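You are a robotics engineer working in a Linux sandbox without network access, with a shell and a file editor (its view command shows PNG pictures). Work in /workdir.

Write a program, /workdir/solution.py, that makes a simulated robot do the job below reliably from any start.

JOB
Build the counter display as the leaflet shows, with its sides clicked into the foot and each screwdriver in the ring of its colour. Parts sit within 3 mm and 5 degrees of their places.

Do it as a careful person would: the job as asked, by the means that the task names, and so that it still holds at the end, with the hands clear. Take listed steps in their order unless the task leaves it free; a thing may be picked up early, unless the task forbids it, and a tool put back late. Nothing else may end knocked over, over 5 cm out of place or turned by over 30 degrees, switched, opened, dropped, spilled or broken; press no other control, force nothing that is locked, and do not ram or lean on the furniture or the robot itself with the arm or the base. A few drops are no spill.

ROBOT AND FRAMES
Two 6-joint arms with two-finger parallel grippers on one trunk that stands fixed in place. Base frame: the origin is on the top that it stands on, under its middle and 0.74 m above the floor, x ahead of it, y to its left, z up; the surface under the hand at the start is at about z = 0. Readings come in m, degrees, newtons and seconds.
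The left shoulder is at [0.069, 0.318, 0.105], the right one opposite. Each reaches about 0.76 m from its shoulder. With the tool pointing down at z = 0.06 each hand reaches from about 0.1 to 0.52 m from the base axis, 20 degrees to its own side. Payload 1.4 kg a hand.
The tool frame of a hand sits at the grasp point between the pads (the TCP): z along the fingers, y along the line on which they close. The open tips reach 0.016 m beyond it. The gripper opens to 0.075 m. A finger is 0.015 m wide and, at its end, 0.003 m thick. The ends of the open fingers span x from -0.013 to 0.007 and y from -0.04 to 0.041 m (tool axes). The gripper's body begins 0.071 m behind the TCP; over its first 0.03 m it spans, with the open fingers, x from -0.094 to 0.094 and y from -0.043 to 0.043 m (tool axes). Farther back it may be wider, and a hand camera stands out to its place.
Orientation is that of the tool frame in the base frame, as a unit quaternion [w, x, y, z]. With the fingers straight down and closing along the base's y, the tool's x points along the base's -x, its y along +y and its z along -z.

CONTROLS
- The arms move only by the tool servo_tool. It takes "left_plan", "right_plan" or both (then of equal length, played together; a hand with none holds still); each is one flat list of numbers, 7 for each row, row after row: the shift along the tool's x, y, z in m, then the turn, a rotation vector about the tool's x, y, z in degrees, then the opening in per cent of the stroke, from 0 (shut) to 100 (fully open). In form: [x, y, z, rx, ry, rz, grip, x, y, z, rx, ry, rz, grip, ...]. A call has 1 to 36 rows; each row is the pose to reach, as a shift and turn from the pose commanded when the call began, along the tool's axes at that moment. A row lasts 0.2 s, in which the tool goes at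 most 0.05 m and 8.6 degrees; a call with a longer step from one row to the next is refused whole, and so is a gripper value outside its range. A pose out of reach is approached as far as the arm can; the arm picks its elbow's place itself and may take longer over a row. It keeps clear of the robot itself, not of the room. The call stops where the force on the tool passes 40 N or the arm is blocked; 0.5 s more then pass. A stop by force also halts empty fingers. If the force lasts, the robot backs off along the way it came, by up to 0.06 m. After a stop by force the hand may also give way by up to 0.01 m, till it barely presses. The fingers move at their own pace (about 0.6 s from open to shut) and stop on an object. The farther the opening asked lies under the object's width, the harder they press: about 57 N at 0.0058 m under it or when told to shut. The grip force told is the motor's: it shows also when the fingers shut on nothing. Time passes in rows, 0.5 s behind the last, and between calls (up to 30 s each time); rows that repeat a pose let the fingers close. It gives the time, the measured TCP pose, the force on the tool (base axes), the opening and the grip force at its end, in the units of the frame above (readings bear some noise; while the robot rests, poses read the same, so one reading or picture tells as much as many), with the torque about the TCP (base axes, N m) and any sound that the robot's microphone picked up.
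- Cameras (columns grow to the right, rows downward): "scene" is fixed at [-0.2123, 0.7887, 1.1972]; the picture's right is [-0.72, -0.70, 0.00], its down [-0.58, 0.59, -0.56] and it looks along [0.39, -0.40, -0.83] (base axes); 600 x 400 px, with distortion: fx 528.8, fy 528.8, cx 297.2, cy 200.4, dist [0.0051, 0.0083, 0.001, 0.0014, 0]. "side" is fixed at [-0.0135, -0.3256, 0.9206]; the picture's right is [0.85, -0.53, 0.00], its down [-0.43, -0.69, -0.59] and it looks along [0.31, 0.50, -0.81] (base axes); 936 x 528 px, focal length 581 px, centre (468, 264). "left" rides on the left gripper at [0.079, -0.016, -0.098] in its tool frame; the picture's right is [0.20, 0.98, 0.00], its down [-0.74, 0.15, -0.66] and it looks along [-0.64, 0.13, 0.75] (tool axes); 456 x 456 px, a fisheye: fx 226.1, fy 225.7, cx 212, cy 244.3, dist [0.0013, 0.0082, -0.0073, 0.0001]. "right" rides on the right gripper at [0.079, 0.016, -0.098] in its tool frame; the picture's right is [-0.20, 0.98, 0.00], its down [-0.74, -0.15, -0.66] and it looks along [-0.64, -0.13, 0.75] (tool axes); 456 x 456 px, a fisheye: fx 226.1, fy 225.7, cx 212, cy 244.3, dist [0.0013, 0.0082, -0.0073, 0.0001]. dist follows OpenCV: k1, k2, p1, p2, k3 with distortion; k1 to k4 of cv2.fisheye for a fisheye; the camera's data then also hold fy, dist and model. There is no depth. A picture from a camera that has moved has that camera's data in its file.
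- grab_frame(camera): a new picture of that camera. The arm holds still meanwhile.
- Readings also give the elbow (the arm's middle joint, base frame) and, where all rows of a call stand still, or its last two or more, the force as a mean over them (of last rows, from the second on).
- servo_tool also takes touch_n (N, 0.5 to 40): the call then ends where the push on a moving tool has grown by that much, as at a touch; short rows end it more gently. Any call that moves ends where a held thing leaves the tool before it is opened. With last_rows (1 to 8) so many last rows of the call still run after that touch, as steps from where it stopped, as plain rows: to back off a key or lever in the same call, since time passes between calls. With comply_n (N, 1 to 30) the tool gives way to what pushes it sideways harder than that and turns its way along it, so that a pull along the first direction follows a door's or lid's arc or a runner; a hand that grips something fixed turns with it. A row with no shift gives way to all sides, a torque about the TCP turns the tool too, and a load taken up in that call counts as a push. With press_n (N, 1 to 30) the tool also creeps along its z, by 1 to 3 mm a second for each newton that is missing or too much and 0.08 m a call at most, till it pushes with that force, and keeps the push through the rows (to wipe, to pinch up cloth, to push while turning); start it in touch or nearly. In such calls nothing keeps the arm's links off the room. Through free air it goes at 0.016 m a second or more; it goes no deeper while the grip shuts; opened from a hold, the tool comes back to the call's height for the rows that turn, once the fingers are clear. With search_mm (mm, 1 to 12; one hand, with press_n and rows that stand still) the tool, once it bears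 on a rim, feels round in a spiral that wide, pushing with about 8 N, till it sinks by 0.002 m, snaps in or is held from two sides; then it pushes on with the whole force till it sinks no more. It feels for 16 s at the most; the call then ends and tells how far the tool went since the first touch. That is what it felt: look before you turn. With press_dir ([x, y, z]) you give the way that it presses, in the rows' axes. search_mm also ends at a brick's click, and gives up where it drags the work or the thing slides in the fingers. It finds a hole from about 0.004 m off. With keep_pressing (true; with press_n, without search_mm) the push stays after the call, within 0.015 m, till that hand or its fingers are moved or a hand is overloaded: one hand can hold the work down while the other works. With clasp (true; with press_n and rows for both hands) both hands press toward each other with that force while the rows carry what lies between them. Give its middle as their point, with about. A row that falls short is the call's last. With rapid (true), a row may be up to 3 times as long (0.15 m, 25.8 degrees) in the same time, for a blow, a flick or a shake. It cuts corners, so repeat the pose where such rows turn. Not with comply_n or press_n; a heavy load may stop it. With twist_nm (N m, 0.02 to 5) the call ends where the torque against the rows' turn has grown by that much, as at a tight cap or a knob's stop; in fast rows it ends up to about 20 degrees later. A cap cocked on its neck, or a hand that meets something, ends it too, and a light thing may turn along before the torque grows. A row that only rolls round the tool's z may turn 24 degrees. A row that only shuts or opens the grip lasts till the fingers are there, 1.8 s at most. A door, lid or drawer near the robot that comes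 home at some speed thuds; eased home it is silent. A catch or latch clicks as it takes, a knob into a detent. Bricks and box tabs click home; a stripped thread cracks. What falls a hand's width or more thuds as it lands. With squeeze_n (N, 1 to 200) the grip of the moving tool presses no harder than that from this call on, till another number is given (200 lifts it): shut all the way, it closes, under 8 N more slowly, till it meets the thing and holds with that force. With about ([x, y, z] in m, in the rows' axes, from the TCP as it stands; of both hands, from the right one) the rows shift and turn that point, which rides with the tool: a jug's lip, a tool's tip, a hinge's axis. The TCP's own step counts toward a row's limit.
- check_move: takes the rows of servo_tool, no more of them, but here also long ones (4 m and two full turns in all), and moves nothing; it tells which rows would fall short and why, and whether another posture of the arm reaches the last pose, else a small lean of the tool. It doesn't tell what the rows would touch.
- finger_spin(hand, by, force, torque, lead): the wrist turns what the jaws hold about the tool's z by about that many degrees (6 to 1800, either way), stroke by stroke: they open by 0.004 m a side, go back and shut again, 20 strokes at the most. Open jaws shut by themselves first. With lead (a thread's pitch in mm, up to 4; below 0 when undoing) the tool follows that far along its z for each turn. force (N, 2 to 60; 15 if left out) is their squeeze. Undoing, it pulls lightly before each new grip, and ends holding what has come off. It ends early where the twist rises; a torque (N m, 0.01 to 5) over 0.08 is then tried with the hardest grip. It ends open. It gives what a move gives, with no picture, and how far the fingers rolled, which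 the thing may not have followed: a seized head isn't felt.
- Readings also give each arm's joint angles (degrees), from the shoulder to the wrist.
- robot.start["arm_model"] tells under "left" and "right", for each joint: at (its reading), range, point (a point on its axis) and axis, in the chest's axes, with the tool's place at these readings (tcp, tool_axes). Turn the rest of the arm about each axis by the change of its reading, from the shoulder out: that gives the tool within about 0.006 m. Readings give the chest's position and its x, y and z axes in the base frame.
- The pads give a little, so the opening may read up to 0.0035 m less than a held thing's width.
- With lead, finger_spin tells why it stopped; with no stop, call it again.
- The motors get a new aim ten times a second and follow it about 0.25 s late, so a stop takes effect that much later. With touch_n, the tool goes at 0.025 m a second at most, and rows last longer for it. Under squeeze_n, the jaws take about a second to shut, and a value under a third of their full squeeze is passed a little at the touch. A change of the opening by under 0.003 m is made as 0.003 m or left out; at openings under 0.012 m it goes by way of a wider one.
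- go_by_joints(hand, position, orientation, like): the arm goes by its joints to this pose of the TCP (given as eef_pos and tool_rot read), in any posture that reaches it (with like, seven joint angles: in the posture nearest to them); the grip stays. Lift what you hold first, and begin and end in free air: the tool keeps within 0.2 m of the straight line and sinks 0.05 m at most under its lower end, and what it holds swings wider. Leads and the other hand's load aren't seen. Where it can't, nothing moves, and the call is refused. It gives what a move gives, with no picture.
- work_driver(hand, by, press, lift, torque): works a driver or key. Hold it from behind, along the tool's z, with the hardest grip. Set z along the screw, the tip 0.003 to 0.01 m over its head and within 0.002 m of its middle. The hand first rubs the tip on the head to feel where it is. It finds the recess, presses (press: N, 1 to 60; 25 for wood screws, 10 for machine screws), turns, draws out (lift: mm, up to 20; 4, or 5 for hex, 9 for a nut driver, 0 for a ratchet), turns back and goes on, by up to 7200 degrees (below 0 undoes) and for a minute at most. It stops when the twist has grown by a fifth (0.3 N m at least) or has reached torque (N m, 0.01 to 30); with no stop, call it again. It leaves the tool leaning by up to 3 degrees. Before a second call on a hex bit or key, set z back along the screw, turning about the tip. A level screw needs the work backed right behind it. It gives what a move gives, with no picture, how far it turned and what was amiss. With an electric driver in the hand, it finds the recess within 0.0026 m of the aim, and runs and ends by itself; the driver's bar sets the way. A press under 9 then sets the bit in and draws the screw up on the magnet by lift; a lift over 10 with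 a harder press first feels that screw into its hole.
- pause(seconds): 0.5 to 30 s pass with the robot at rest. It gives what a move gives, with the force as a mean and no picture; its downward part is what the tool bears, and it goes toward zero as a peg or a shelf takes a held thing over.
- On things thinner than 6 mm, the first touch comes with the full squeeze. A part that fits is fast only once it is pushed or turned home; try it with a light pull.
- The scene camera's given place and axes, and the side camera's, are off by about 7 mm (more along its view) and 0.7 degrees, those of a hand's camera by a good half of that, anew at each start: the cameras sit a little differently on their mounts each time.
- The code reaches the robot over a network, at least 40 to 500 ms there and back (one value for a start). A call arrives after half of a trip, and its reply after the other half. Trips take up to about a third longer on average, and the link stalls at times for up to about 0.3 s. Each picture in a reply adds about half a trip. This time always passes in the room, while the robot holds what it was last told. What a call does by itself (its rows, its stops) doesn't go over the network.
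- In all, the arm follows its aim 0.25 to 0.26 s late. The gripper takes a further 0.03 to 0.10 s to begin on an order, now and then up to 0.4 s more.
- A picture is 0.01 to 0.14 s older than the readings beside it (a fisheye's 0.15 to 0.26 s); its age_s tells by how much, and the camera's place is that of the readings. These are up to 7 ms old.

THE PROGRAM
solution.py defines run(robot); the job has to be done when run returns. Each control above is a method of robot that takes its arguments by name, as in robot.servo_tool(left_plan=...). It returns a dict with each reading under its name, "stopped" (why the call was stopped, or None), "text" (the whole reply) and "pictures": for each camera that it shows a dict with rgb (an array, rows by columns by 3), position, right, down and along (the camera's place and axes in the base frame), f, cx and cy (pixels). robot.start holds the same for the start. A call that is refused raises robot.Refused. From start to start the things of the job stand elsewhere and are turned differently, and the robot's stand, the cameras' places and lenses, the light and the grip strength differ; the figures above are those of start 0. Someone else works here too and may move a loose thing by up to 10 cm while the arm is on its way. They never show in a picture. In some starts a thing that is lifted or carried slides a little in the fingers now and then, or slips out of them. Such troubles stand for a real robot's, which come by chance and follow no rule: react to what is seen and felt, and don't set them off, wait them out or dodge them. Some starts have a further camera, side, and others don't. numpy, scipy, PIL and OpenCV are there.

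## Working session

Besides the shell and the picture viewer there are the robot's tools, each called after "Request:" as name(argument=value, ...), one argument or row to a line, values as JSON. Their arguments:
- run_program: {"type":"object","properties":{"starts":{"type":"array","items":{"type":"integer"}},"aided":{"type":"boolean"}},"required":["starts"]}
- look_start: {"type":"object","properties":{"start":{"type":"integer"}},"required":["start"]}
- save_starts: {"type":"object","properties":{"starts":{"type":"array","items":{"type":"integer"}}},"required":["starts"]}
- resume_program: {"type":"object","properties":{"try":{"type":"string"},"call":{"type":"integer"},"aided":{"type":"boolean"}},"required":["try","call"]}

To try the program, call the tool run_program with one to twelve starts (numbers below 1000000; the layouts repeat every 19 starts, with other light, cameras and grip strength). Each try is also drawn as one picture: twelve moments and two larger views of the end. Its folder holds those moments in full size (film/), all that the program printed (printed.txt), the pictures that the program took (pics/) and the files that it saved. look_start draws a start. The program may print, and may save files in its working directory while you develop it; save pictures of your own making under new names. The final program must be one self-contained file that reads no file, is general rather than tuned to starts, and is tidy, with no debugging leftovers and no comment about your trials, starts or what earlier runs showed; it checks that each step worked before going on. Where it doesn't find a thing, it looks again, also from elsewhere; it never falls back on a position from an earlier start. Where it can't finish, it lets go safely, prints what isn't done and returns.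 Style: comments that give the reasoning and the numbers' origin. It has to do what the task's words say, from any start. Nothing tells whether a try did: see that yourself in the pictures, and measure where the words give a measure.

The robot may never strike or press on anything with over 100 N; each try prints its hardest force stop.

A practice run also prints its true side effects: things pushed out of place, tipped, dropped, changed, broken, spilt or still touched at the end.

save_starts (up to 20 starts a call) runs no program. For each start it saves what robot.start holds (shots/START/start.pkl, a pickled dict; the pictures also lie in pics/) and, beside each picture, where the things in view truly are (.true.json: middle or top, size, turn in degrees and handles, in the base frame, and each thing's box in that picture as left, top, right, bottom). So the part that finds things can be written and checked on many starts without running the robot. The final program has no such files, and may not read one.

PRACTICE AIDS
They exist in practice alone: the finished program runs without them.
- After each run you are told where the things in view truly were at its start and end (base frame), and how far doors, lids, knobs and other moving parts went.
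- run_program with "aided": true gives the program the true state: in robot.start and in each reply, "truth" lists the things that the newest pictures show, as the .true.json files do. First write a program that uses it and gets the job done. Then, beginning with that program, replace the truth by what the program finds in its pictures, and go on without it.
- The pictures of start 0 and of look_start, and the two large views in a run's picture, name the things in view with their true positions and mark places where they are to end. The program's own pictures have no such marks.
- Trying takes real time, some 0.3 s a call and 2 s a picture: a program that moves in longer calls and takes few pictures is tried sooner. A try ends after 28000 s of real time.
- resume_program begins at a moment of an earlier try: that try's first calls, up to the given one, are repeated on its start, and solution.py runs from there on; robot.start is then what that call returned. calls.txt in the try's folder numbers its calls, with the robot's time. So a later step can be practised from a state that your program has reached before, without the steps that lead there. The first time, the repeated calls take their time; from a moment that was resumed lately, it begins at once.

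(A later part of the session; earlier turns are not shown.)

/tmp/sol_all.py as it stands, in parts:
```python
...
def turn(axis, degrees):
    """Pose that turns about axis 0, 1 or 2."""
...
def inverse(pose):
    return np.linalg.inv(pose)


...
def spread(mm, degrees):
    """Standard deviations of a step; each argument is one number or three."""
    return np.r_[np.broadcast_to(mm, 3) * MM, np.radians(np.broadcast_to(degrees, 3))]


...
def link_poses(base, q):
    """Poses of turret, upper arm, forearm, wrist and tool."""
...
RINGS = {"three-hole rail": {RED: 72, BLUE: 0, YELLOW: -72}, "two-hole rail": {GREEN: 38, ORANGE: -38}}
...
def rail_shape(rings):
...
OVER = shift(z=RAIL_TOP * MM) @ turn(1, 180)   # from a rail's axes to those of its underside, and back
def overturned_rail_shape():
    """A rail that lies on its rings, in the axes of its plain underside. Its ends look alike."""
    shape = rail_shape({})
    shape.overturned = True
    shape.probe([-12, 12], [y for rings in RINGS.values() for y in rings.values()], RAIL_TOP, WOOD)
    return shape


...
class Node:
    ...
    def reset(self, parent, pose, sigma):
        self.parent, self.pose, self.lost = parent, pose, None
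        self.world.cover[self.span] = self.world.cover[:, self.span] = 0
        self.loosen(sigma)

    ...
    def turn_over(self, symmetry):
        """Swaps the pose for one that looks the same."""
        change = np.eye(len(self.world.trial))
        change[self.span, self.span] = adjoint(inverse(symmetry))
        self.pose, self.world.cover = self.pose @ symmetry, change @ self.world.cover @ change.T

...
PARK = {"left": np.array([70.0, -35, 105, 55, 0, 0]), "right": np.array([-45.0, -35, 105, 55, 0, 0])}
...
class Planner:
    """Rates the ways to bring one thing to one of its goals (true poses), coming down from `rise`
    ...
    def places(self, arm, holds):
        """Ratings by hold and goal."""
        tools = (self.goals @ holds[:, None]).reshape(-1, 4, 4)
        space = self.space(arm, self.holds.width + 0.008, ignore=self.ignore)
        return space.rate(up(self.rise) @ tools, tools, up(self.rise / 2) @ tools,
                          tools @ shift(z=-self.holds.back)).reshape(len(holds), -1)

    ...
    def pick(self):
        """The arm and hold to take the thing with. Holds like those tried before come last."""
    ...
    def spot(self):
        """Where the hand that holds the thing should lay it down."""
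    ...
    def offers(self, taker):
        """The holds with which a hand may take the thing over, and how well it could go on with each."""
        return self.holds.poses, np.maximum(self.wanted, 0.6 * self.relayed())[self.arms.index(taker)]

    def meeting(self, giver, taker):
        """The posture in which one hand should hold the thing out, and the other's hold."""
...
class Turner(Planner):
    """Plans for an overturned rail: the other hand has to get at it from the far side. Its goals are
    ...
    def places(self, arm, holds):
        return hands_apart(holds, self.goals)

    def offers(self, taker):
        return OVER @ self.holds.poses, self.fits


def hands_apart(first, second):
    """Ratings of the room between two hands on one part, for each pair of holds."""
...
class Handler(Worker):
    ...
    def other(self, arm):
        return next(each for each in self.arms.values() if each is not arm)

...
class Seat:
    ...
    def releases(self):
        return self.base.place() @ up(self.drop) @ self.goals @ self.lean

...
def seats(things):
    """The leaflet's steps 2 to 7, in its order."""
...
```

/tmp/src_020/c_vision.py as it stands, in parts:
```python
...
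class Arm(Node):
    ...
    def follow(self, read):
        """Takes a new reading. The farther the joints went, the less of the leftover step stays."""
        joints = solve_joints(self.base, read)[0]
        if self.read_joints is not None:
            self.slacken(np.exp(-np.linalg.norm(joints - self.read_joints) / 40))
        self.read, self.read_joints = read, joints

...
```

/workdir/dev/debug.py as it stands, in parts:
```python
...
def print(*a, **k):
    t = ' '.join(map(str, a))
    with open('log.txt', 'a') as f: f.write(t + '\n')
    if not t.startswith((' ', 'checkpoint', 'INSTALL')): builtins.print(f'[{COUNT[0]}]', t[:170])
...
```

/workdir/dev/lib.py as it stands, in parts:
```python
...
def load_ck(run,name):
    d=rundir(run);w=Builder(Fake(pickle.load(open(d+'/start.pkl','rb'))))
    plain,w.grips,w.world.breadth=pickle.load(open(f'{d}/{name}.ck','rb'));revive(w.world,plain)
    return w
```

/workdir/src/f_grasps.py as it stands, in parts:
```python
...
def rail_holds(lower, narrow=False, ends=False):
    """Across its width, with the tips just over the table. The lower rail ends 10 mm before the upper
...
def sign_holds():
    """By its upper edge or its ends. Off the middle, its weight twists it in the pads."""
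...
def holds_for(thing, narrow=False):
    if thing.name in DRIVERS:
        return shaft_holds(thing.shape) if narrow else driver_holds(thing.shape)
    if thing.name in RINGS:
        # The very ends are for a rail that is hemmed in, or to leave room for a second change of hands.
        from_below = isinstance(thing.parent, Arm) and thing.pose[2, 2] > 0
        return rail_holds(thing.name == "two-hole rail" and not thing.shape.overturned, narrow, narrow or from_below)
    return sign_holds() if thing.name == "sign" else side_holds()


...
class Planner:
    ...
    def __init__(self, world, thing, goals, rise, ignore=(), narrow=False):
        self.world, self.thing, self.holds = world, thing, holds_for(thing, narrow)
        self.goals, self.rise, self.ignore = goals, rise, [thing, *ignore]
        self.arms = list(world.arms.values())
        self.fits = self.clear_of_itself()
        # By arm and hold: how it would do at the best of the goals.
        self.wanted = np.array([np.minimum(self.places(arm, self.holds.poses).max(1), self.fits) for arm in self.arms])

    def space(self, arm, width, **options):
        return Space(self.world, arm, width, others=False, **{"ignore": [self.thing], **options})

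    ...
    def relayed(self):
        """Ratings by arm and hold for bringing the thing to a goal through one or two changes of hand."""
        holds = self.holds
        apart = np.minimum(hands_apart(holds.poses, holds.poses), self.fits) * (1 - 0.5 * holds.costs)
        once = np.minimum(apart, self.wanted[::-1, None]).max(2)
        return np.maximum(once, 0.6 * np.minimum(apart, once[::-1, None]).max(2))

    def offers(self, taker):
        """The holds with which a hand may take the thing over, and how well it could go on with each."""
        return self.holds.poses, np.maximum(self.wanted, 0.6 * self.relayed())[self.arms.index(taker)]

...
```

View /workdir/runs/073_start217/pics/157_side.png

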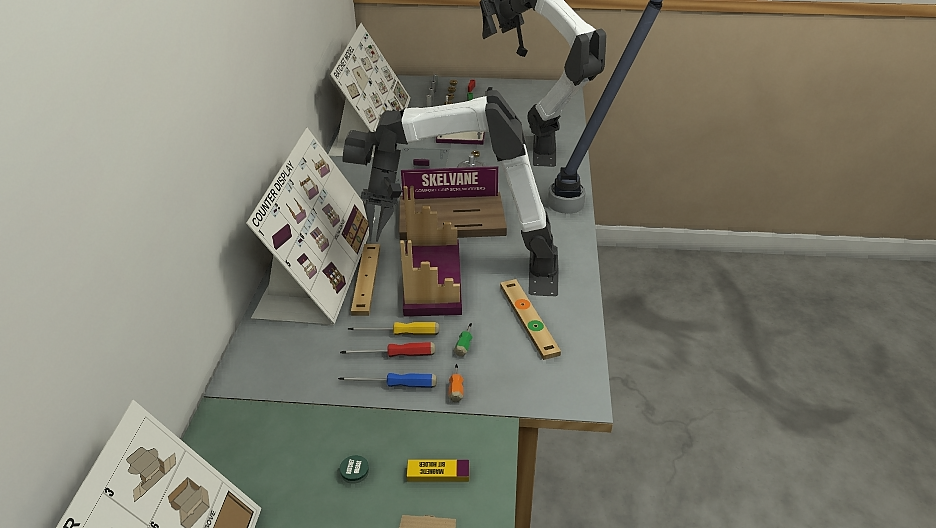

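```bash
cd /workdir; cat > dev/t142.py <<'EOF'
exec(open('/workdir/dev/lib.py').read())
def desc(h): return (round(h[1,3],3), round(float(np.degrees(np.arctan2(h[1,2],abs(h[2,2]))))), 'cam', round(float(np.sign(h[1,0]))))
for run,ck in (('070_start198','second'),('070_start168','second')):
  for name in RINGS:
   for end in (0,180):
    w=load_ck(run,ck); rail=w.things[name]; rail.shape=overturned_rail_shape(); seat=next(s for s in w.seats if s.part is rail)
    if name=='two-hole rail': w.seats[2].part.reset(w.seats[2].base,w.seats[2].goal,spread(.2,.1))
    for a in w.arms.values(): a.follow(link_poses(a.base,PARK[a.name])[-1])
    t=time.time(); p=Turner(w.world,rail); out=[run,name,end]
    try:
        arm,hold=p.pick(); out+=['pick',arm.name,desc(hold),p.places(arm,hold[None]).max().round(2)]
        rail.reset(arm,inverse(hold),spread(1,1))
        q,h=Turner(w.world,rail).meeting(arm,w.other(arm))
        rail.turn_over(OVER@turn(2,end)); rail.shape=rail_shape(RINGS[name])
        for k in range(4):
            p=Planner(w.world,rail,seat.releases(),seat.rise,seat.ignore); r=p.places(rail.parent,inverse(rail.pose)[None]).max()
            if r>.05: out+=['GOAL',r.round(2)]; break
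            try: out+=['spot',p.spot()[:3,3]]; break
            except Trouble: pass
            off,on=p.offers(w.other(rail.parent)); ap=hands_apart(inverse(rail.pose)[None],off)[0]
            out+=['\n   n',(on>0).sum(),(ap>0).sum(),((on>0)&(ap>0)&(p.fits>0)).sum(),np.minimum(on,ap).max().round(2)]
            q,h=p.meeting(rail.parent,w.other(rail.parent)); out+=['hand',desc(h)]
            rail.reset(w.other(rail.parent),inverse(h),spread(1,1))
    except Trouble as e: out+=['TROUBLE',e]
    print(*out,round(time.time()-t,1))
EOF
python3 dev/t142.py
```

```text
070_start198 three-hole rail 0 pick left (np.float64(-0.015), 40, 'cam', -1) 0.8 
   n 18 57 8 0.22 hand (np.float64(-0.075), 40, 'cam', -1) 
   n 27 20 0 -0.01 TROUBLE no way to hand the three-hole rail over 3.0
070_start198 three-hole rail 180 pick left (np.float64(-0.015), 40, 'cam', -1) 0.8 
   n 18 57 8 0.08 hand (np.float64(0.075), -40, 'cam', 1) 
   n 27 20 0 -0.01 TROUBLE no way to hand the three-hole rail over 2.7
070_start198 two-hole rail 0 pick left (np.float64(0.015), 40, 'cam', -1) 0.8 
   n 10 18 1 0.05 hand (np.float64(-0.09), 25, 'cam', -1) 
   n 77 3 0 -0.15 TROUBLE no way to hand the two-hole rail over 2.7
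070_start198 two-hole rail 180 pick left (np.float64(0.015), 40, 'cam', -1) 0.8 
   n 10 18 3 0.11 hand (np.float64(0.09), -15, 'cam', 1) 
   n 77 1 1 0.03 hand (np.float64(-0.075), 25, 'cam', -1) spot [0.17 0.6  0.  ] 3.2
070_start168 three-hole rail 0 pick left (np.float64(-0.015), 40, 'cam', -1) 0.8 
   n 9 57 8 0.25 hand (np.float64(-0.075), 40, 'cam', -1) spot [0.13 0.18 0.  ] 2.0
070_start168 three-hole rail 180 pick left (np.float64(-0.015), 40, 'cam', -1) 0.8 
   n 9 57 0 -0.01 TROUBLE no way to hand the three-hole rail over 1.8
070_start168 two-hole rail 0 pick left (np.float64(0.0), -30, 'cam', -1) 0.4 
   n 10 5 0 -0.13 TROUBLE no way to hand the two-hole rail over 1.8
070_start168 two-hole rail 180 pick left (np.float64(0.0), -30, 'cam', -1) 0.4 
   n 10 5 0 -0.13 TROUBLE no way to hand the two-hole rail over 1.8
```

```bash
cd /workdir; cat dev/ed.py; python3 - <<'EOF'
p='src/f_grasps.py'; s=open(p).read()
old=s[s.index("        # The very ends are for a rail that is hemmed in"):s.index('    return sign_holds() if thing.name')]
new='''        # The very ends are for a rail that is hemmed in, or that has to change hands.
        return rail_holds(thing.name == "two-hole rail" and not thing.shape.overturned, narrow, narrow or isinstance(thing.parent, Arm))
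'''
s=s.replace(old,new)
s=s.replace('''        self.wanted = np.array([np.minimum(self.places(arm, self.holds.poses).max(1), self.fits) for arm in self.arms])
''','''        self.wanted = np.array([np.minimum(self.places(arm, self.holds.poses).max(1), self.fits) for arm in self.arms])
        # The right hand for a rail may get it in any hold, as it can lay it down and take it anew.
        self.useful = np.maximum(self.wanted, 0.4 * self.wanted.max(1, keepdims=True)) if thing.name in RINGS else self.wanted
''')
s=s.replace("once = np.minimum(apart, self.wanted[::-1, None]).max(2)","once = np.minimum(apart, self.useful[::-1, None]).max(2)")
s=s.replace("np.maximum(self.wanted, 0.6 * self.relayed())[self.arms.index(taker)]","np.maximum(self.useful, 0.6 * self.relayed())[self.arms.index(taker)]")
open(p,'w').write(s)
EOF
python3 dev/t142.py | sed 's/np.float64//g'
```

```text
def sub(f,a,b):
    f='/workdir/src/'+f if '/' not in f else f
    s=open(f).read()
    assert s.count(a)==1,(f,a[:60],s.count(a))
    open(f,'w').write(s.replace(a,b))
def cut(f,a,b,new):
    """replace from the start of a up to the start of b (None: the end)"""
    f='/workdir/src/'+f if '/' not in f else f
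    s=open(f).read()
    assert s.count(a)==1,(f,a[:60],s.count(a))
    i=s.index(a);j=len(s) if b is None else s.index(b,i+1)
    open(f,'w').write(s[:i]+new+s[j:])
070_start198 three-hole rail 0 pick left ((-0.015), 40, 'cam', -1) 0.8 
   n 156 57 45 0.22 hand ((-0.06), 10, 'cam', -1) 
   n 240 7 7 0.33 hand ((0.09), -40, 'cam', 1) spot [0.14 0.59 0.  ] 3.3
070_start198 three-hole rail 180 pick left ((-0.015), 40, 'cam', -1) 0.8 
   n 156 57 45 0.2 hand ((0.06), -10, 'cam', 1) 
   n 240 7 7 0.33 hand ((-0.09), 40, 'cam', -1) spot [0.17 0.63 0.  ] 3.0
070_start198 two-hole rail 0 pick left ((0.015), 40, 'cam', -1) 0.8 
   n 40 18 8 0.24 hand ((-0.075), 15, 'cam', -1) 
   n 120 3 3 0.4 hand ((0.105), -15, 'cam', 1) spot [0.17 0.63 0.  ] 3.1
070_start198 two-hole rail 180 pick left ((0.015), 40, 'cam', -1) 0.8 
   n 40 18 8 0.24 hand ((0.075), -15, 'cam', 1) 
   n 120 3 3 0.4 hand ((-0.105), 15, 'cam', -1) spot [0.17 0.63 0.  ] 3.1
070_start168 three-hole rail 0 pick left ((-0.015), 40, 'cam', -1) 0.8 
   n 156 57 45 0.25 hand ((-0.06), 10, 'cam', -1) spot [0.13 0.14 0.  ] 2.0
070_start168 three-hole rail 180 pick left ((-0.015), 40, 'cam', -1) 0.8 
   n 156 57 45 0.24 hand ((0.06), -10, 'cam', 1) spot [0.13 0.14 0.  ] 2.0
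070_start168 two-hole rail 0 pick left ((0.0), -30, 'cam', -1) 0.4 
   n 40 5 0 -0.0 TROUBLE no way to hand the two-hole rail over 1.8
070_start168 two-hole rail 180 pick left ((0.0), -30, 'cam', -1) 0.4 
   n 40 5 0 -0.0 TROUBLE no way to hand the two-hole rail over 1.9
```

```bash
cd /workdir; cat dev/debug.py; cat dev/x0.py dev/x23.py; sed -n 140,453p src/h_job.py | grep -n "def " ; sed -n '/def attempt/,$p' src/h_job.py
```

```text
# ---- development only ----
import pickle, time, sys
np.set_printoptions(precision=2, suppress=True, linewidth=200)
import builtins
def print(*a, **k):
    t = ' '.join(map(str, a))
    with open('log.txt', 'a') as f: f.write(t + '\n')
    if not t.startswith((' ', 'checkpoint', 'INSTALL')): builtins.print(f'[{COUNT[0]}]', t[:170])
def mmdeg(T): return to_step(T) * [1e3, 1e3, 1e3, 57.3, 57.3, 57.3]
def draw(picture, sights, scale=2, gamma=.8):
    im = (255 * (picture.data['rgb'] / 255.) ** gamma).astype('uint8')[..., ::-1]
    im = cv2.resize(im, None, fx=scale, fy=scale, interpolation=cv2.INTER_CUBIC)
    eye = picture.camera.place()
    for s in sights:
        px, _ = s.project(eye)
        ok = (np.abs(((s.found - px) * s.normals).sum(1)) < 1.2) & (s.clear > .2)
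        for p, o in zip(px, ok):
            q = ((p + .5) * scale - 1).round().astype(int)
            if 0 <= q[0] < im.shape[1] - 1 and 0 <= q[1] < im.shape[0] - 1: im[q[1]:q[1] + 2, q[0]:q[0] + 2] = (0, 255, 0) if o else (0, 0, 255)
    return im
def short(n): return n.replace('-hole rail', '').replace(' driver', '').replace(' side', '')
_look, _snap, _play = Worker.look, Worker.snap, Worker.play
COUNT = [0, 0]
def snap(self, name):
    COUNT[1] += 1
    return _snap(self, name)
def look(self, name, picture=None, ignore=()):
    picture = picture or self.snap(name)
    before = picture.camera.place(); saved = self.world.save()
    out = _look(self, name, picture, ignore)
    COUNT[0] += 1
    print(f'  look {COUNT[0]} {name} c{COUNT[1]} t{LAST[0]["time"]:.0f}', mmdeg(inverse(before) @ picture.camera.place()).round(1),
          ' '.join(f'{short(t.name)}:{s.support:.2f}/{s.worth.sum():.0f}' for t, s in out[1].items()), flush=True)
    if SAVE:
        cv2.imwrite(f'look{COUNT[0]:03d}.jpg', draw(picture, out[1].values()), [cv2.IMWRITE_JPEG_QUALITY, 88])
        plain = ([{k: (('node', self.world.nodes.index(v)) if isinstance(v, Node) else v) for k, v in d.items() if k not in ('world', 'shape', 'tried')} for d in saved[0]], saved[1].astype('float32'))
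        pickle.dump((name, picture.data, plain), open(f'look{COUNT[0]:03d}.pkl', 'wb'))
    return out
LAST = [{'time': 0}]
class Spy:
    def __init__(s, robot): s.robot, s.start, s.Refused = robot, robot.start, robot.Refused
    def grab_frame(s, **k): return s.robot.grab_frame(**k)
    def servo_tool(s, **k):
        COUNT[1] += 1
        r = LAST[0] = s.robot.servo_tool(**k); h = list(k)[0][:-5]
        if r['stopped'] or r.get('heard'): print('   call', COUNT[1], r['stopped'], r.get('heard'), 'F', r[h + '_force'], 'w', r[h + '_width'])
        if 'out of reach' in r['text']: print('   SHORT', COUNT[1], len(k[h + '_plan']) // 7, r['text'].split('as far as the arm can:')[1].split('\n')[0])
        return r
_init = Worker.__init__
def init(self, robot):
    if hasattr(robot, 'Refused'): pickle.dump(dict(robot.start), open('start.pkl', 'wb'))
    _init(self, Spy(robot) if hasattr(robot, 'Refused') else robot)
Worker.__init__ = init
def force(arm): return np.array(LAST[0][arm.name + '_force'])
_find = World.find
def find(self, picture, thing, low, high, mark=0):
    out = _find(self, picture, thing, low, high, mark)
    if out > mark: print('     found', short(thing.name), round(out, 2), (thing.place()[:3, 3] * 1e3).round())
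    return out
World.find = find
Worker.look, Worker.snap = look, snap
SAVE = True
def show(self):
    for t in self.things.values():
        if t.pose is None: print('  ', t.name, 'MISSING'); continue
        p = t.place(); J = adjoint(inverse(p)) @ t.slope(); sd = np.sqrt(np.diag(J @ self.world.cover @ J.T)) * [1e3, 1e3, 1e3, 57, 57, 57]
        print('  ', short(t.name), (p[:3, 3] * 1e3).round(0), round(float(heading(-p[:3, 2] if t.name in DRIVERS else p[:3, 0]))), sd.round(1))
    for a in self.arms.values(): print('  ', a.name, np.degrees(a.errors[:12]), a.errors[12:] * [1e3, 1e3, 1e3, 57, 57, 57])
def checkpoint(self, name):
    saved = self.world.save()
    plain = ([{k: (('node', self.world.nodes.index(v)) if isinstance(v, Node) else v) for k, v in d.items() if k not in ('world', 'shape', 'tried')} for d in saved[0]], saved[1])
    pickle.dump((plain, self.grips, self.world.breadth), open(name + '.ck', 'wb')); print('checkpoint', name, 'call', COUNT[1], 'time', LAST[0]['time'])
def revive(world, plain):
    world.restore(([{k: (world.nodes[v[1]] if isinstance(v, tuple) and v[0] == 'node' else v) for k, v in d.items()} for d in plain[0]], plain[1].astype(float)))
def resume(cls, robot, run, name):
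    import glob
    d = sorted(glob.glob(f'/workdir/runs/{run}*'), key=len)[0]
    class R: pass
    r = R(); r.start = pickle.load(open(f'{d}/start.pkl', 'rb'))
    self = cls(r); self.robot = Spy(robot); pickle.dump(r.start, open('start.pkl', 'wb'))
    plain, self.grips, self.world.breadth = pickle.load(open(f'{d}/{name}.ck', 'rb')); revive(self.world, plain)
    return self
def wrapm(cls, name, before=None, after=None):
    old = getattr(cls, name)
    def new(self, *a, **k):
        if before: before(self, *a)
        out = old(self, *a, **k)
        if after: after(self, out, *a)
        return out
    new.__name__ = name; setattr(cls, name, new)
def holdtext(h): return f'at {(h[:3,3]*1e3).round(0)} z {h[:3,2]} x {h[:3,0]}'
wrapm(Planner, 'pick', None, lambda s, o: print(' PICK', s.thing.name, o[0].name, holdtext(o[1])))
wrapm(Planner, 'meeting', None, lambda s, o, *a: print(' MEET', o[0].round(), holdtext(o[1])))
wrapm(Handler, 'lay_down', lambda s, t, sp, h: print(' LAY', t.name, sp[:3, 3]))
wrapm(Handler, 'search', lambda s, t: print(' SEARCH', t.name))
def _cl(s, o, arm, t, hold, holds): s.hold0 = hold; print('   clamp w', arm.width, mmdeg(t.pose @ hold).round(1))
wrapm(Handler, 'clamp', None, _cl)
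wrapm(Handler, 'inspect', None, lambda s, o, arm, *a: print('     in hand w', arm.width, mmdeg(s.held(arm).pose @ getattr(s, 'hold0', inverse(s.held(arm).pose))).round(1)))
wrapm(World, 'refit', None, lambda s, o, S, *a: o and print('     refit', S[0].thing.name))
SEAT = [None]
def seattext(): return str((SEAT[0].offsets() * 1e3).ravel().round(1)) + ' rot ' + str(mmdeg(inverse(SEAT[0].goal) @ inverse(SEAT[0].base.place()) @ SEAT[0].part.place())[3:].round(1))
wrapm(Builder, 'insert', lambda s, seat: SEAT.__setitem__(0, seat))
def _in(s, seat): SEAT[0] = seat; print('INSTALL', seat.part.name, 't', LAST[0]['time'], 'call', COUNT[1])
def _done(s, o, seat): print(' DONE', seat.part.name, seattext()); checkpoint(s, short(seat.part.name))
wrapm(Builder, 'install', _in, _done)
wrapm(Worker, 'bear', None, lambda s, o, arm, tool, *f: SEAT[0] and SEAT[0].part.pose is not None and print('     bear', f, seattext(), 'F', force(arm)))
wrapm(Builder, 'face_front', None, lambda s, o: (show(s), checkpoint(s, 'front')))
wrapm(Builder, 'post', None, lambda s, o, seat: checkpoint(s, short(seat.part.name) + '_above'))
wrapm(Builder, 'sight_in', None, lambda s, o, seat: print('     seen', seattext()))
wrapm(Builder, 'confirm', None, lambda s, o, seat, *a: print('     confirm', seattext()))
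wrapm(Builder, 'press', lambda s, *a: print(' PRESS', a[1]))
wrapm(Builder, 'review', lambda s: print(' REVIEW'), lambda s, o: print(' REVIEWED sign', (s.seats[4].offsets() * 1e3).ravel().round(1), [short(t.part.name) for t in s.seats if not t.done]))
wrapm(Builder, 'release', lambda s, seat: checkpoint(s, short(seat.part.name) + '_in'))
wrapm(World, 'find_near', None, lambda s, o, p, t, *a: o and t.name == 'foot' and print(' FOOT MOVED'))
wrapm(Builder, 'slide', lambda s, way: print(' SLIDE', [(*(p[:2,3]*1e3).round().tolist(), round(heading(p[:3,0]))) for p in way[[0,3,-4,-1]]]), lambda s, o, way: print(' SLID', s.things['foot'].place()[:2,3]*1e3, heading(s.things['foot'].place()[:3,0])))
wrapm(Handler, 'examine', None, lambda s, o, arms, t, *a: t.name == 'foot' and print('     foot', t.place()[:2,3]*1e3, heading(t.place()[:3,0]).round(1), 'w', arms[0].width))
wrapm(Builder, 'drag', None, lambda s, o, arm, pose, hold: print('     drag', mmdeg(inverse(pose) @ arm.place() @ inverse(hold)).round(1), round(s.friction, 1), force(arm)))
wrapm(Builder, 'outlook', None, lambda s, o, *a: print(' OUTLOOK', round(o, 2)))
wrapm(Builder, 'set_foot', None, lambda s, o: checkpoint(s, 'foot'))

_glide = Worker.glide
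def glide(self, arm, reads, slack, onward=False):
    far, turned = gap(np.array([arm.aim, *reads[:-1]]), np.array(reads)); way = np.maximum(far, 0.003 * turned).sum()
    q0, aim0, rec = arm.read_joints, arm.aim, []
    def spy(a, r, *b, **k):
        _play(self, a, r, *b, **k); rec.append((arm.read, arm.read_joints, force(arm)))
    self.play = spy
    try: _glide(self, arm, reads, slack, onward)
    finally:
        del self.play
        if rec:
            with open('glide.txt', 'a') as f:
                f.write(' '.join(f'{v:.2f}' for v in [COUNT[1], arm.name == 'right', way * 1e3, slack * 1e3, len(rec) - 1, *((rec[0][0] - reads[-1])[:3, 3] * 1e3), *q0, *solve_joints(arm.base, aim0)[0], *solve_joints(arm.base, reads[-1])[0], *rec[0][1], *rec[0][2], *gap(arm.command, arm.read) * np.array([1e3, 1])]) + '\n')
Worker.glide = glide

def run(robot):
    self = resume(Builder, robot, '068_start179', 'green')
    for seat in self.seats:
        seat.done = True; seat.goal = seat.goals[gap(seat.goals, seat.part.pose)[1].argmin()]
    self.seats[4].arm = self.arms['right']
    print(self.insist(self.review) and self.install_all()); self.insist(self.put_down); self.insist(self.withdraw)
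11:    def drag(self, arm, pose, hold):
15:        def way_left():
27:    def outlook(self):
37:    def set_foot(self):
56:    def post(self, seat):
68:    def sight_in(self, seat):
85:    def engage(self, seat, depth=0.007):
110:    def sink(self, seat, spot):
119:    def click(self, seat, spot):
122:        def push(force):
134:    def centre(self, seat, spot):
144:    def release(self, seat):
157:    def press(self, seat, force):
164:        def tool(height):
174:    def confirm(self, seat):
188:    def hover(self, seat):
198:    def insert(self, seat):
220:    def install(self, seat):
247:    def put_down(self):
257:    def review(self):
273:    def insist(self, step, *arguments):
287:    def withdraw(self):
299:    def install_all(self):
302:    def build(self):
313:def run(robot):
```

```bash
cd /workdir; sed -n 190,453p src/h_job.py; sed -n 1,60p src/b_shapes.py; sed -n '/^def rail_shape/,/^def sign_shape/p' src/b_shapes.py
```

```text
                self.lay_down(thing, spots[self.obtain(thing, lambda: spots, holds.lift)], holds)
            else:
                self.slide(way)
        raise Trouble("the foot would not slide to where the arms can build")

    def post(self, seat):
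        """Sends the free hand to where its camera shows the held part and its openings, across the pads."""
        arm, helper = seat.arm, self.other(seat.arm)
        rims = carry(seat.base.place() @ up(seat.entry + MM) @ seat.goal, seat.points)
        points = np.vstack([carry(seat.part.place(), seat.part.shape.skin(0.1)), *np.linspace(rims, rims + [0, 0, 0.03], 8)])
        across = arm.place()[:3, 1]
        facing = unit(across * np.sign(across @ (helper.base[:3, 3] - rims[0])) + [0, 0, 0.5])
        later = [arm.solve(seat.tool(seat.drop) @ shift(z=-back))[0] for back in (0, 0.06)]
        score, joints = plan_view(self.world, helper, points, facing, [None, *later])
        if score > 0:
            self.travel(helper, joints)

    def sight_in(self, seat):
        """Measures the held part against its base with both hands' cameras."""
        arm, root, planned = seat.arm, seat.base.root(), seat.base.place()
        root.loosen(spread((0.5, 0.5, 0), (0, 0, 0.2)))
        views = self.inspect(arm, self.other(arm))
        if max(borne_out(sights, root) for sights in views) < 0.5:
            root.lose()
            raise Trouble(f"the {root.name} is not where it was")
        if max(borne_out(sights, seat.part) for sights in views) < 0.4:
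            raise Trouble(f"the {seat.part.name} can't be made out in the hand")
        moved, turned = gap(planned, seat.base.place())
        if moved > 0.012 or turned > 5:
            raise Trouble(f"the {root.name} has been moved")
        # A driver may hang at any turn, so if it has rolled far in the pads, the hand needn't follow.
        turns = gap(seat.goals @ inverse(seat.part.pose), seat.hand)[1] + 4 * (gap(seat.goals, seat.goal)[1] > 1)
        seat.goal = seat.goals[turns.argmin()]

    def engage(self, seat, depth=0.007):
        """Gets the part into its openings. The arm rests less exactly than their play, so it pecks:
        each miss rules out the place where it came down. Gives the place that let it in."""
        arm, above = seat.arm, seat.entry + 0.005
        spots = np.stack(grid(*[np.linspace(-0.004, 0.004, 33)] * 2), -1)
        odds = 1 / (1 + (spots ** 2).sum(1) / 0.0012 ** 2) ** 2
        hits = 1 / (1 + (((spots[:, None] - spots) / (seat.play + 0.0003)) ** 4).sum(-1))
        for _ in range(14):
            spot = spots[(hits @ odds).argmax()]
            self.move(arm, seat.tool(above, spot), 0.002, pace=0.006)
            self.sight_in(seat)
            self.move(arm, seat.tool(above, spot), 0.001)
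            where = seat.offsets().mean(0)[:2]
            for force in (0,) if seat.drop else (0, 4):   # just inside, friction may hold it
                self.bear(arm, seat.tool(seat.entry - depth, spot), force, pace=0.002)
                if seat.offsets()[:, 2].mean() > seat.entry - 0.2 * depth:
                    break
                arm.loosen(SLOP)   # a rim may bend the arm, which the readings don't tell
                self.sight_in(seat)
                if seat.offsets()[:, 2].max() < seat.entry - 0.4 * depth:
                    return seat.offsets().mean(0)[:2] * (seat.play < 0.005)
            odds *= 1 - 0.7 * hits[np.linalg.norm(spots - where, axis=1).argmin()]
            self.bear(arm, seat.tool(above, spot))
        raise Trouble(f"the {seat.part.name} does not go in")

    def sink(self, seat, spot):
        """Lowers a part that is in its openings, in stages, so that a jam is felt before it builds up force."""
        arm = seat.arm
        for height in [*np.arange(seat.entry - 0.018, 0.008, -0.028), seat.drop]:
            self.bear(arm, seat.tool(height, spot), WEIGHT * (height == 0), pace=0.005)
            if seat.offsets()[:, 2].min() > height + 0.008:
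                self.bear(arm, seat.tool(seat.entry + 0.008, spot))
                raise Trouble(f"the {seat.part.name} jams")

    def click(self, seat, spot):
        """Pushes a side home, harder and harder till its catch is heard. So hard a push may be stopped
        as blocked. That is passed over: to draw back after the click would lift the foot."""
        def push(force):
            with contextlib.suppress(Trouble):
                self.bear(seat.arm, seat.tool(0, spot), force)

        for newtons in range(5, 35, 5):
            push(newtons)
            if "snap" in self.sounds or "click" in self.sounds:
                push(0)
                return
        self.bear(seat.arm, seat.tool(seat.entry + 0.008, spot))
        raise Trouble(f"the {seat.part.name} did not click")

    def centre(self, seat, spot):
        """The sign has no stop along its forks, so it is set down anew till it is seen in the middle."""
        arm = seat.arm
        for _ in range(6):
            self.sight_in(seat)
            if abs(seat.offsets()[:, 1].mean()) < 0.0008:
                return
            self.move(arm, seat.tool(0.008, spot), 0.001, pace=0.005)
            self.bear(arm, seat.tool(0, spot), WEIGHT)

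    def release(self, seat):
        """Lets the part go and draws the fingers off it. A stretched arm strays up to 10 mm, and a finger
        that brushed the sign would drag it along its forks: there they open most and go farthest, and
        the arm is taken away before the sign is judged."""
        part, arm, rear, sign = seat.part, seat.arm, seat.part.place() @ shift(0.02, 0, 0.006), seat.part.name == "sign"
        part.reset(seat.base, seat.goal, seat.loose)
        self.grip(arm, arm.width + (0.005 if seat.drop else 0.03 if sign else 0.014))
        if seat.drop:   # more lean, about the rear finger's tip, frees it from between the rails
            self.bear(arm, rear @ shift(0.001) @ turn(1, -5) @ inverse(rear) @ arm.place())
        self.move(arm, self.behind(arm, arm.place(), holds_for(part).back, 0.03 * sign), 0.005, pace=0.008)
        if sign:
            self.park(arm)

    def press(self, seat, force):
        """A rail that tips as it is let go wedges on its tenons. The shut fingers, turned as they
        held it, push on its highest part: the edge, beyond the 20 mm tenons, levers it free."""
        slope = (inverse(seat.base.place() @ seat.goal) @ seat.part.place())[2, :2]
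        x, y = np.clip(slope * [1, 4], [-0.015, -0.06], [0.015, 0.06])
        tips = shift(*-seat.hand[:3, 3]) @ seat.hand @ shift(z=-TIP_REACH)

        def tool(height):
            return seat.base.place() @ seat.goal @ shift(x, y, height + RAIL_TOP * MM) @ seat.lean @ tips

        self.move(seat.arm, tool(0.035))
        self.grip(seat.arm, 0)
        self.move(seat.arm, tool(0.02), 0.001, pace=0.006)
        self.bear(seat.arm, tool(0), force)
        self.bear(seat.arm, tool(0.035))
        self.grip(seat.arm, 0.04)

    def confirm(self, seat):
        """Looks at a part that has been let go, with both hands unless its own sees it edge-on. If
        they don't see it, they look from elsewhere."""
        part, front = seat.part, unit(seat.base.place()[:3, :3] @ [-1, 0, 1])
        part.reset(seat.base, seat.goal, seat.loose)
        elsewhere = ([arm] for arm, _ in self.viewpoints((carry(part.place(), part.shape.skin(0.1)), front)))
        for arms in itertools.chain([[seat.arm] * (not part.shape.flat) + [self.other(seat.arm)]], elsewhere):
            if max(borne_out(sights, part) for sights in self.examine(arms, part, spread((3, 3, 7), 3))) > 0.45:
                return
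        seat.done = False
        part.lose()
        self.search(part)   # if it is nowhere else, the next attempt looks at its place again
        raise Trouble(f"the {part.name} is not in its place")

    def hover(self, seat):
        """Brings the part over its place. A long move ends up to 20 mm off, and the part may have slid
        in the pads on the way, so it ends well up, and farther in front if that gives more room. The
        sign's far end may hang 30 mm low."""
        arm, (front, height) = seat.arm, grid([0, 0.02], [0.018, 0.03, 0.043] + [0.055, 0.067] * (seat.part.name == "sign"))
        tools = seat.tool(seat.entry + height, (-front, 0))
        joints, room = arm.solve(tools)
        gaps = np.minimum(self.space(arm).clearance(joints), 0.015) + 0.1 * (height - front)
        self.go(arm, tools[np.where(room > 3, gaps, -1).argmax()])

    def insert(self, seat):
        """Fetches the part and lowers it into its openings. Gives the place that let it in."""
        seat.goal = seat.goals[self.obtain(seat.part, seat.releases, seat.rise, seat.ignore)]
        seat.arm, seat.hand = seat.part.parent, seat.goal @ inverse(seat.part.pose)
        seat.misses += 1
        if seat.misses > 1:   # it may sit in the pads otherwise than the hand's own camera made out
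            self.post(seat)
            self.inspect(seat.arm, self.other(seat.arm))
        self.park(self.other(seat.arm))
        self.hover(seat)
        self.post(seat)
        self.sight_in(seat)
        lowest = min(seat.offsets(), key=lambda offset: offset[2])
        if lowest[2] < seat.entry + 0.004:   # it may lie against a rim's side, and to go on would shove the display
            self.move(seat.arm, seat.tool(seat.entry + 0.018, np.clip(1.5 * lowest[:2], -0.04, 0.04)), 0.006, pace=0.006)
            self.sight_in(seat)
        self.sounds = ""
        spot = self.engage(seat)
        self.sink(seat, spot)
        seat.misses = 0
        return spot

    def install(self, seat):
        part = seat.part
        if seat is self.seats[0] and part.parent is not seat.base:   # someone may have moved the foot since
            self.set_foot()
        if seat.misses > 1 and part.name not in IN_REST:   # another hold may show it better
            seat.misses = 0
            self.put_down()
        if seat.needs_fetching():
            spot = self.insert(seat)
            if part.name == "sign":
                self.centre(seat, spot)
            elif part.name in IN_REST:
                self.click(seat, spot)
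            self.release(seat)
        self.confirm(seat)
        for force in (6, 10, 14):
            if part.name in RINGS and seat.offsets()[:, 2].max() > 0.002:
                self.press(seat, force)
                self.confirm(seat)
        # A clicked side or a hanging driver can't be partly in place.
        if part.name in (*RINGS, "sign") and seat.astray():
            raise Trouble(f"the {part.name} sits {np.abs(seat.offsets()).max() / MM:.1f} mm off its place")
        if part.name not in DRIVERS:   # its fit holds it more exactly than a picture tells
            along = seat.offsets()[:, 1].mean() * (part.name == "sign")
            part.reset(seat.base, shift(y=along) @ seat.goal, spread(0.2, 0.1))
        seat.done = True

    def put_down(self):
        """Empties the hands: a panel goes back into the rest, anything else onto a free spot."""
        for thing in filter(None, map(self.held, self.arms.values())):
            if thing.name in IN_REST:
                seat = rest_seat(thing, self.things["rest"])
                self.insert(seat)
                self.release(seat)
            else:
                self.lay_down(thing, Planner(self.world, thing, thing.place()[None], 0).spot(), holds_for(thing))

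    def review(self):
        """Looks over the finished display, as a later step may have knocked a driver out or pushed
        the sign along. Such parts are marked as not done."""
        foot, sign = self.things["foot"], next(seat for seat in self.seats if seat.part.name == "sign")
        points = np.vstack([carry(part.place(), part.shape.skin(0.1)) for part in self.world.members(foot)])
        unseen = [seat for seat in self.seats if seat.part.name in DRIVERS]
        for arm, _ in self.viewpoints((points[::4], unit(foot.place()[:3, :3] @ [-1, 0, 1]))):
            sights = self.watch(arm, foot)[1]
            unseen = [seat for seat in unseen if borne_out(sights.values(), seat.part) < 0.45]
            if sign.part in sights and sign.pushed_along(sights[sign.part]):
                sign.done = False
            if not unseen:
                break
        for seat in unseen:
            seat.done = False

    def insist(self, step, *arguments):
        """Does a step, and begins it anew from wherever things are if something goes wrong. Gives
        whether it was done."""
        self.berth = 0.0
        for attempt in range(8):
            try:
                if attempt:
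                    self.recover()
                step(*arguments)
                return True
            except (Trouble, ValueError) as trouble:   # a ValueError is a fit without a solution
                print(f"{step.__name__}: {trouble}")
        return False

    def withdraw(self):
        """Takes the hands away. What no place could be found for is lowered till it touches."""
        for arm in self.arms.values():
            thing = self.held(arm)
            if thing:
                with contextlib.suppress(Trouble):
                    self.play(arm, between(arm.aim, up(0.02 - arm.aim[2, 3]) @ arm.aim, np.linspace(0, 1, 26)), touch_n=4)
                self.grip(arm, STROKE)
                thing.attach(None)
                self.recover()
            self.park(arm)

    def install_all(self):
        return all(self.insist(self.install, seat) for seat in self.seats if not seat.done)

    def build(self):
        finished = (all(map(self.insist, (self.survey, self.face_front, self.set_foot)))
                    and self.install_all() and self.insist(self.review) and self.install_all())
        self.insist(self.put_down)
        self.insist(self.withdraw)
        if finished:
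            print("The display is built.")
        else:
            print("Not done:", ", ".join(seat.part.name for seat in self.seats if not seat.done) or "the last look over it")


def run(robot):
    Builder(robot).build()


# ---------------------------------------------------------------------------------------------
# Shapes, in mm. Outer sizes are the parts' own; details were measured in rectified close-ups.
# ---------------------------------------------------------------------------------------------

PURPLE, WOOD, RED, BLUE, YELLOW, GREEN, ORANGE, STEEL, BLACK, PAPER = range(10)
# Kinds of edge: between two faces, round a dark opening, between two colours on one face, and one
# that is always seen against the background.
RIM, OPENING, PRINT, OUTLINE = range(4)


class Shape:
    """What the cameras and the planner know of a thing."""

    def __init__(self):
        self.edges = np.zeros((0, 14))   # point, tangent, the normals of both faces, colour, kind
        self.probes = np.zeros((0, 5))   # point, colour, +1 where that colour must be and -1 where not
        self.boxes = np.zeros((0, 2, 3))  # middle, half size
        self.shrink = 0.6 * MM           # the boxes hide the thing's own edges only this far inside
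        self.proof = 0.7                 # the share of its edges that a picture must bear out
        self.flat = False                # a plain thin board, with its faces toward x
        self.overturned = False          # a rail that shows its underside
        self.stances = [(np.eye(4), spread(0.1, 0.05))]   # how it may rest, and how exactly

    def edge(self, a, b, normal, other, colour, kind=RIM, spacing=4.0):
        """Samples along a straight edge. For an opening or a print, `other` points away from the colour."""
        a, b = np.asarray(a, float), np.asarray(b, float)
        length = np.linalg.norm(b - a)
        count = max(1, int(length / spacing))
        points = a + np.outer(np.linspace(0, 1, count + 2)[1:-1], b - a)
        rest = np.r_[(b - a) / length, unit(np.asarray(normal, float)), unit(np.asarray(other, float)), colour, kind]
        self.edges = np.vstack([self.edges, np.c_[points * MM, np.tile(rest, (count, 1))]])

    def outline(self, corners, normal, colour, kind, spacing=4.0, hole=False):
        """A closed line on a face, anticlockwise about its normal; the colour lies outside a hole."""
        corners = np.asarray(corners, float)
        for a, b in zip(corners, np.roll(corners, -1, 0)):
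            self.edge(a, b, normal, np.cross(b - a, normal) * (-1 if hole else 1), colour, kind, spacing)

    def prism(self, corners, depth, colour, spacing=4.0):
        """A flat part: corners of one face, anticlockwise about `depth`, which leads to the other."""
        corners, depth = np.asarray(corners, float), np.asarray(depth, float)
        outward = unit(np.cross(np.roll(corners, -1, 0) - corners, depth))
        for k, (a, b) in enumerate(zip(corners, np.roll(corners, -1, 0))):
            if np.linalg.norm(b - a) > 4:
                self.edge(a, b, -depth, outward[k], colour, spacing=spacing)
                self.edge(a + depth, b + depth, depth, outward[k], colour, spacing=spacing)
            if np.cross(outward[k - 1], outward[k]) @ depth > 0:
                self.edge(a, a + depth, outward[k - 1], outward[k], colour, spacing=min(spacing, 3.0))

    def loft(self, profile, sides, colour, spacing=3.0):
        """A faceted round part about z from (z, radius) pairs, with corners on the y axis."""
        angles = np.radians(90 + 360 * np.arange(sides) / sides)
        spokes = np.c_[np.cos(angles), np.sin(angles), np.zeros(sides)]
        rings = [spokes * radius + [0, 0, z] for z, radius in profile]
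        for low, high in zip(rings, rings[1:]):
            faces = np.cross(np.roll(low, -1, 0) - low, high - low)
            for k in range(sides):
                self.edge(low[k], high[k], faces[k - 1], faces[k], colour, spacing=spacing)
def rail_shape(rings):
    shape = board(20, 128, RAIL_TOP, WOOD, 4)
    for y in (-SIDE_Y, SIDE_Y):
        shape.outline(rectangle(10.3, 4.9, RAIL_TOP, y), (0, 0, 1), WOOD, OPENING, 2.5, hole=True)
    for colour, y in rings.items():
        shape.outline(circle(18, y, RAIL_TOP, 28), (0, 0, 1), colour, PRINT)
        shape.outline(circle(5.5, y, RAIL_TOP, 8), (0, 0, 1), colour, PRINT, hole=True)
        shape.probe([-9, 9], [y - 9, y + 9], RAIL_TOP, colour)
        shape.probe([-12, 12], y, RAIL_TOP, colour)
        shape.probe(0, [y - 12, y + 12], RAIL_TOP, colour)
        shape.probe([-12, 12], [y - 25, y + 25], RAIL_TOP, WOOD)
    shape.probe([-14, 14], [-122, -100, 100, 122], RAIL_TOP, WOOD)
    shape.probe([-32, 32], np.linspace(-120, 120, 7), RAIL_TOP / 2, WOOD, -1)
    shape.probe(0, [-140, 140], RAIL_TOP / 2, WOOD, -1)
    return shape


OVER = shift(z=RAIL_TOP * MM) @ turn(1, 180)   # from a rail's axes to those of its underside, and back


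def overturned_rail_shape():
    """A rail that lies on its rings, in the axes of its plain underside. Its ends look alike."""
    shape = rail_shape({})
    shape.overturned = True
    shape.probe([-12, 12], [y for rings in RINGS.values() for y in rings.values()], RAIL_TOP, WOOD)
    return shape


def side_shape():
    """The origin lies midway between the shoulders that sit on the foot."""
    def tenon(x, z):
        top = z + TENON_HEIGHT
        return [(x - 10, z), (x - 10, top - 2), (x - 8, top), (x + 8, top), (x + 10, top - 2), (x + 10, z)]

    profile = [(-62, 0), (-62, 48), *tenon(*STEPS["two-hole rail"]), (-14, 48), (-14, 96),
               *tenon(*STEPS["three-hole rail"]), (40, 96), (40, POST_TOP), (46, POST_TOP), (48, POST_TOP - 3),
               (48, FORK_BOTTOM), (54, FORK_BOTTOM), (54, POST_TOP - 3), (56, POST_TOP), (62, POST_TOP), (62, 0),
               (35, 0), (35, 3 - TAB_DEPTH), (32, -TAB_DEPTH), (-32, -TAB_DEPTH), (-35, 3 - TAB_DEPTH), (-35, 0)]
    shape = Shape()
    shape.stances = [(shift(z=REST_TOP * MM), spread(0.7, (2.5, 0.5, 0)))]   # it can lean in its slot
    shape.prism([(x, -4.5, z) for x, z in profile], (0, 9, 0), WOOD, 3.5)
    for x0, x1, z0, z1 in [(-35, 35, -TAB_DEPTH, 0), (-62, 62, 0, 48), (-14, 62, 48, 96), (-48, -28, 48, 64),
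                           (2, 22, 96, 112), (40, 62, 96, POST_TOP)]:
        shape.box((x0, -4.5, z0), (x1, 4.5, z1))
    shape.probe([-56, -30, 0, 30, 56], 0, [8, 40], WOOD)
    shape.probe([-7, 25, 56], 0, [65, 90], WOOD)
    shape.probe([46, 56], 0, [110, 130], WOOD)
    shape.probe([44, 58], 0, [150, 165], WOOD)
    shape.probe(-38, 0, 57, WOOD)
    shape.probe(12, 0, 105, WOOD)
    for x, z in [(-72, 35), (-60, 62), (-38, 78), (-26, 90), (-10, 110), (12, 126), (28, 140), (28, 165),
                 (51, 182), (73, 165), (73, 130), (73, 95), (73, 60)]:
        shape.probe(x, 0, z, WOOD, -1)
    return shape


def sign_shape():
```

```bash
cd /workdir; sed -n '/^class Thing/,/^class Arm/p' src/c_vision.py; sed -n '/    def find(/,$p' src/c_vision.py
```

```text
    def find(self, picture, thing, low, high, mark=0):
        """Looks for a thing that rests on the table or in the rest. It counts as found where its
        colours fit and most of its edges are there. Gives the new mark, if that beats the old one."""
        camera, before, members = picture.camera, self.save(), self.members(thing)
        best, last = before, shift(*camera.place()[:2, 3]) if thing.pose is None else thing.place()
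        reversible = thing.name == "foot" or (thing.name == "rest" and self.things["sign"] not in members)
        for stance, sigma in thing.shape.stances:
            for pose, score in self.guess(picture, self.colours(picture, thing, last), stance, low, high):
                if self.taken(thing, pose):
                    continue
                if reversible and pose[:3, 0] @ last[:3, 0] < 0:   # it looks alike from both ends
                    pose = pose @ turn(2, 180)
                # The guess shares the camera's error, which may be far more than its own.
                thing.reset(camera, inverse(camera.place()) @ pose, np.zeros(6))
                thing.loosen(spread((5, 5, 10), (3, 3, 4)), inverse(stance))
                thing.settle(stance, sigma)
                sights, cover = self.fit(picture, lambda: self.sights(picture, members), (8, 6, 4, 3, 2, 2))
                self.commit(cover)
                support = borne_out(sights, thing)
                if support > thing.shape.proof - 0.1 * (len(members) > 1):
                    new = score + support * (0.5 + 0.5 * max(sight.share for sight in sights))
                    best, mark = (self.save(), new) if new > mark else (best, mark)
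                self.restore(before)
        self.restore(best)
        return mark

    def find_near(self, picture, thing, sights):
        """Checks whether a thing on the table fits better somewhere near by, where someone may have put it."""
        place = thing.place()
        value, seen = picture.probe(self.colours(picture, thing, place), place[None], picture.camera.place(), self.arm_boxes())
        share = max((sight.share for sight in sights if sight.thing.rides(thing)), default=0)
        mark = max(value[0] / (seen[0] + 0.25) + borne_out(sights, thing) * (0.5 + 0.5 * share) + 0.2, 0.9)
        return self.find(picture, thing, place[:2, 3] - 0.14, place[:2, 3] + 0.14, mark) > mark

    def rivals(self, sights, sigma, about):
        """Other poses of a thing, as steps about a frame in its axes, at which its colours fit
        all these sights about as well or better."""
        frames = [inverse(sight.picture.camera.place()) @ sight.thing.place() @ about for sight in sights]

        def poses(steps):
            return [frame @ from_step(steps * sigma) @ inverse(about) for frame in frames]

        def score(steps):
            contrast = sum(sight.contrast(pose) for sight, pose in zip(sights, poses(steps)))
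            return contrast / sum(sight.worth.sum() for sight in sights) - 0.001 * (steps ** 2).sum(1)

        def apart(steps, step):
            """By how many pixels the poses differ."""
            pixels = np.concatenate([sight.picture.pixels(carry(pose, sight.points[::len(sight.points) // 12 + 1]))
                                     for sight, pose in zip(sights, poses(np.vstack([step, steps])))], 1)
            return np.linalg.norm(pixels[1:] - pixels[0], axis=-1).max(1)

        steps = self.rng.normal(size=(1500, 6)) * self.rng.uniform(0.3, 3, (1500, 1))
        scores, found = score(steps), np.zeros((1, 6))
        least = 0.9 * score(found)[0]
        for _ in range(5):
            step = steps[scores.argmax()]
            scores[apart(steps, step) < 7] = -1
            for scale in (0.6, 0.4, 0.2):
                near = step + scale * self.rng.normal(size=(80, 6))
                step = near[np.argsort(-score(near))[:5]].mean(0)
            if score(step[None])[0] > least and apart(found, step).min() > 2:
                found = np.vstack([found, step])
        return found[1:] * sigma

    def refit(self, sights, sigma, about):
        """For a thing that may have moved farther than its edges are searched for: moves it to a
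        rival pose if the pictures bear that out much better, and none much worse. Gives whether it did."""
        thing, before = sights[0].thing, self.save()

        def mark(step):
            thing.pose, total = thing.pose @ about @ from_step(step) @ inverse(about), 0
            thing.loosen(sigma / 2, about)
            for old in sights[::-1]:
                new, cover = self.fit(old.picture, lambda: self.sights(old.picture, [thing]), (6, 4, 3, 2))
                self.commit(cover)
                total += sum(sight.support ** 3 * sight.worth.sum() * (sight.support > 0.4) for sight in new)
                if step.any() and borne_out(new, thing) < old.support - 0.2:
                    total = -np.inf
            state = self.save()
            self.restore(before)
            return total, state

        best, state = max(map(mark, self.rivals(sights, sigma, about)), key=lambda pair: pair[0], default=(0, None))
        if best <= 0 or best < 1.3 * mark(np.zeros(6))[0]:
            return False
        self.restore(state)
        return True

    def taken(self, thing, pose):
        """Whether the thing would lie inside another one there."""
        middle = carry(pose, thing.shape.boxes[:, 0].mean(0))
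        return any(other.distance(middle) < 0.003 for other in self.known() if not other.rides(thing))

    def fill_rest(self):
        """Puts the panels where they stand at first. They make the rest easier to find, and tell its ends apart."""
        for name, pose in IN_REST.items():
            part = self.things[name]
            part.reset(self.things["rest"], pose, np.maximum(part.shape.stances[0][1], spread(0.7, 0.4)))
```

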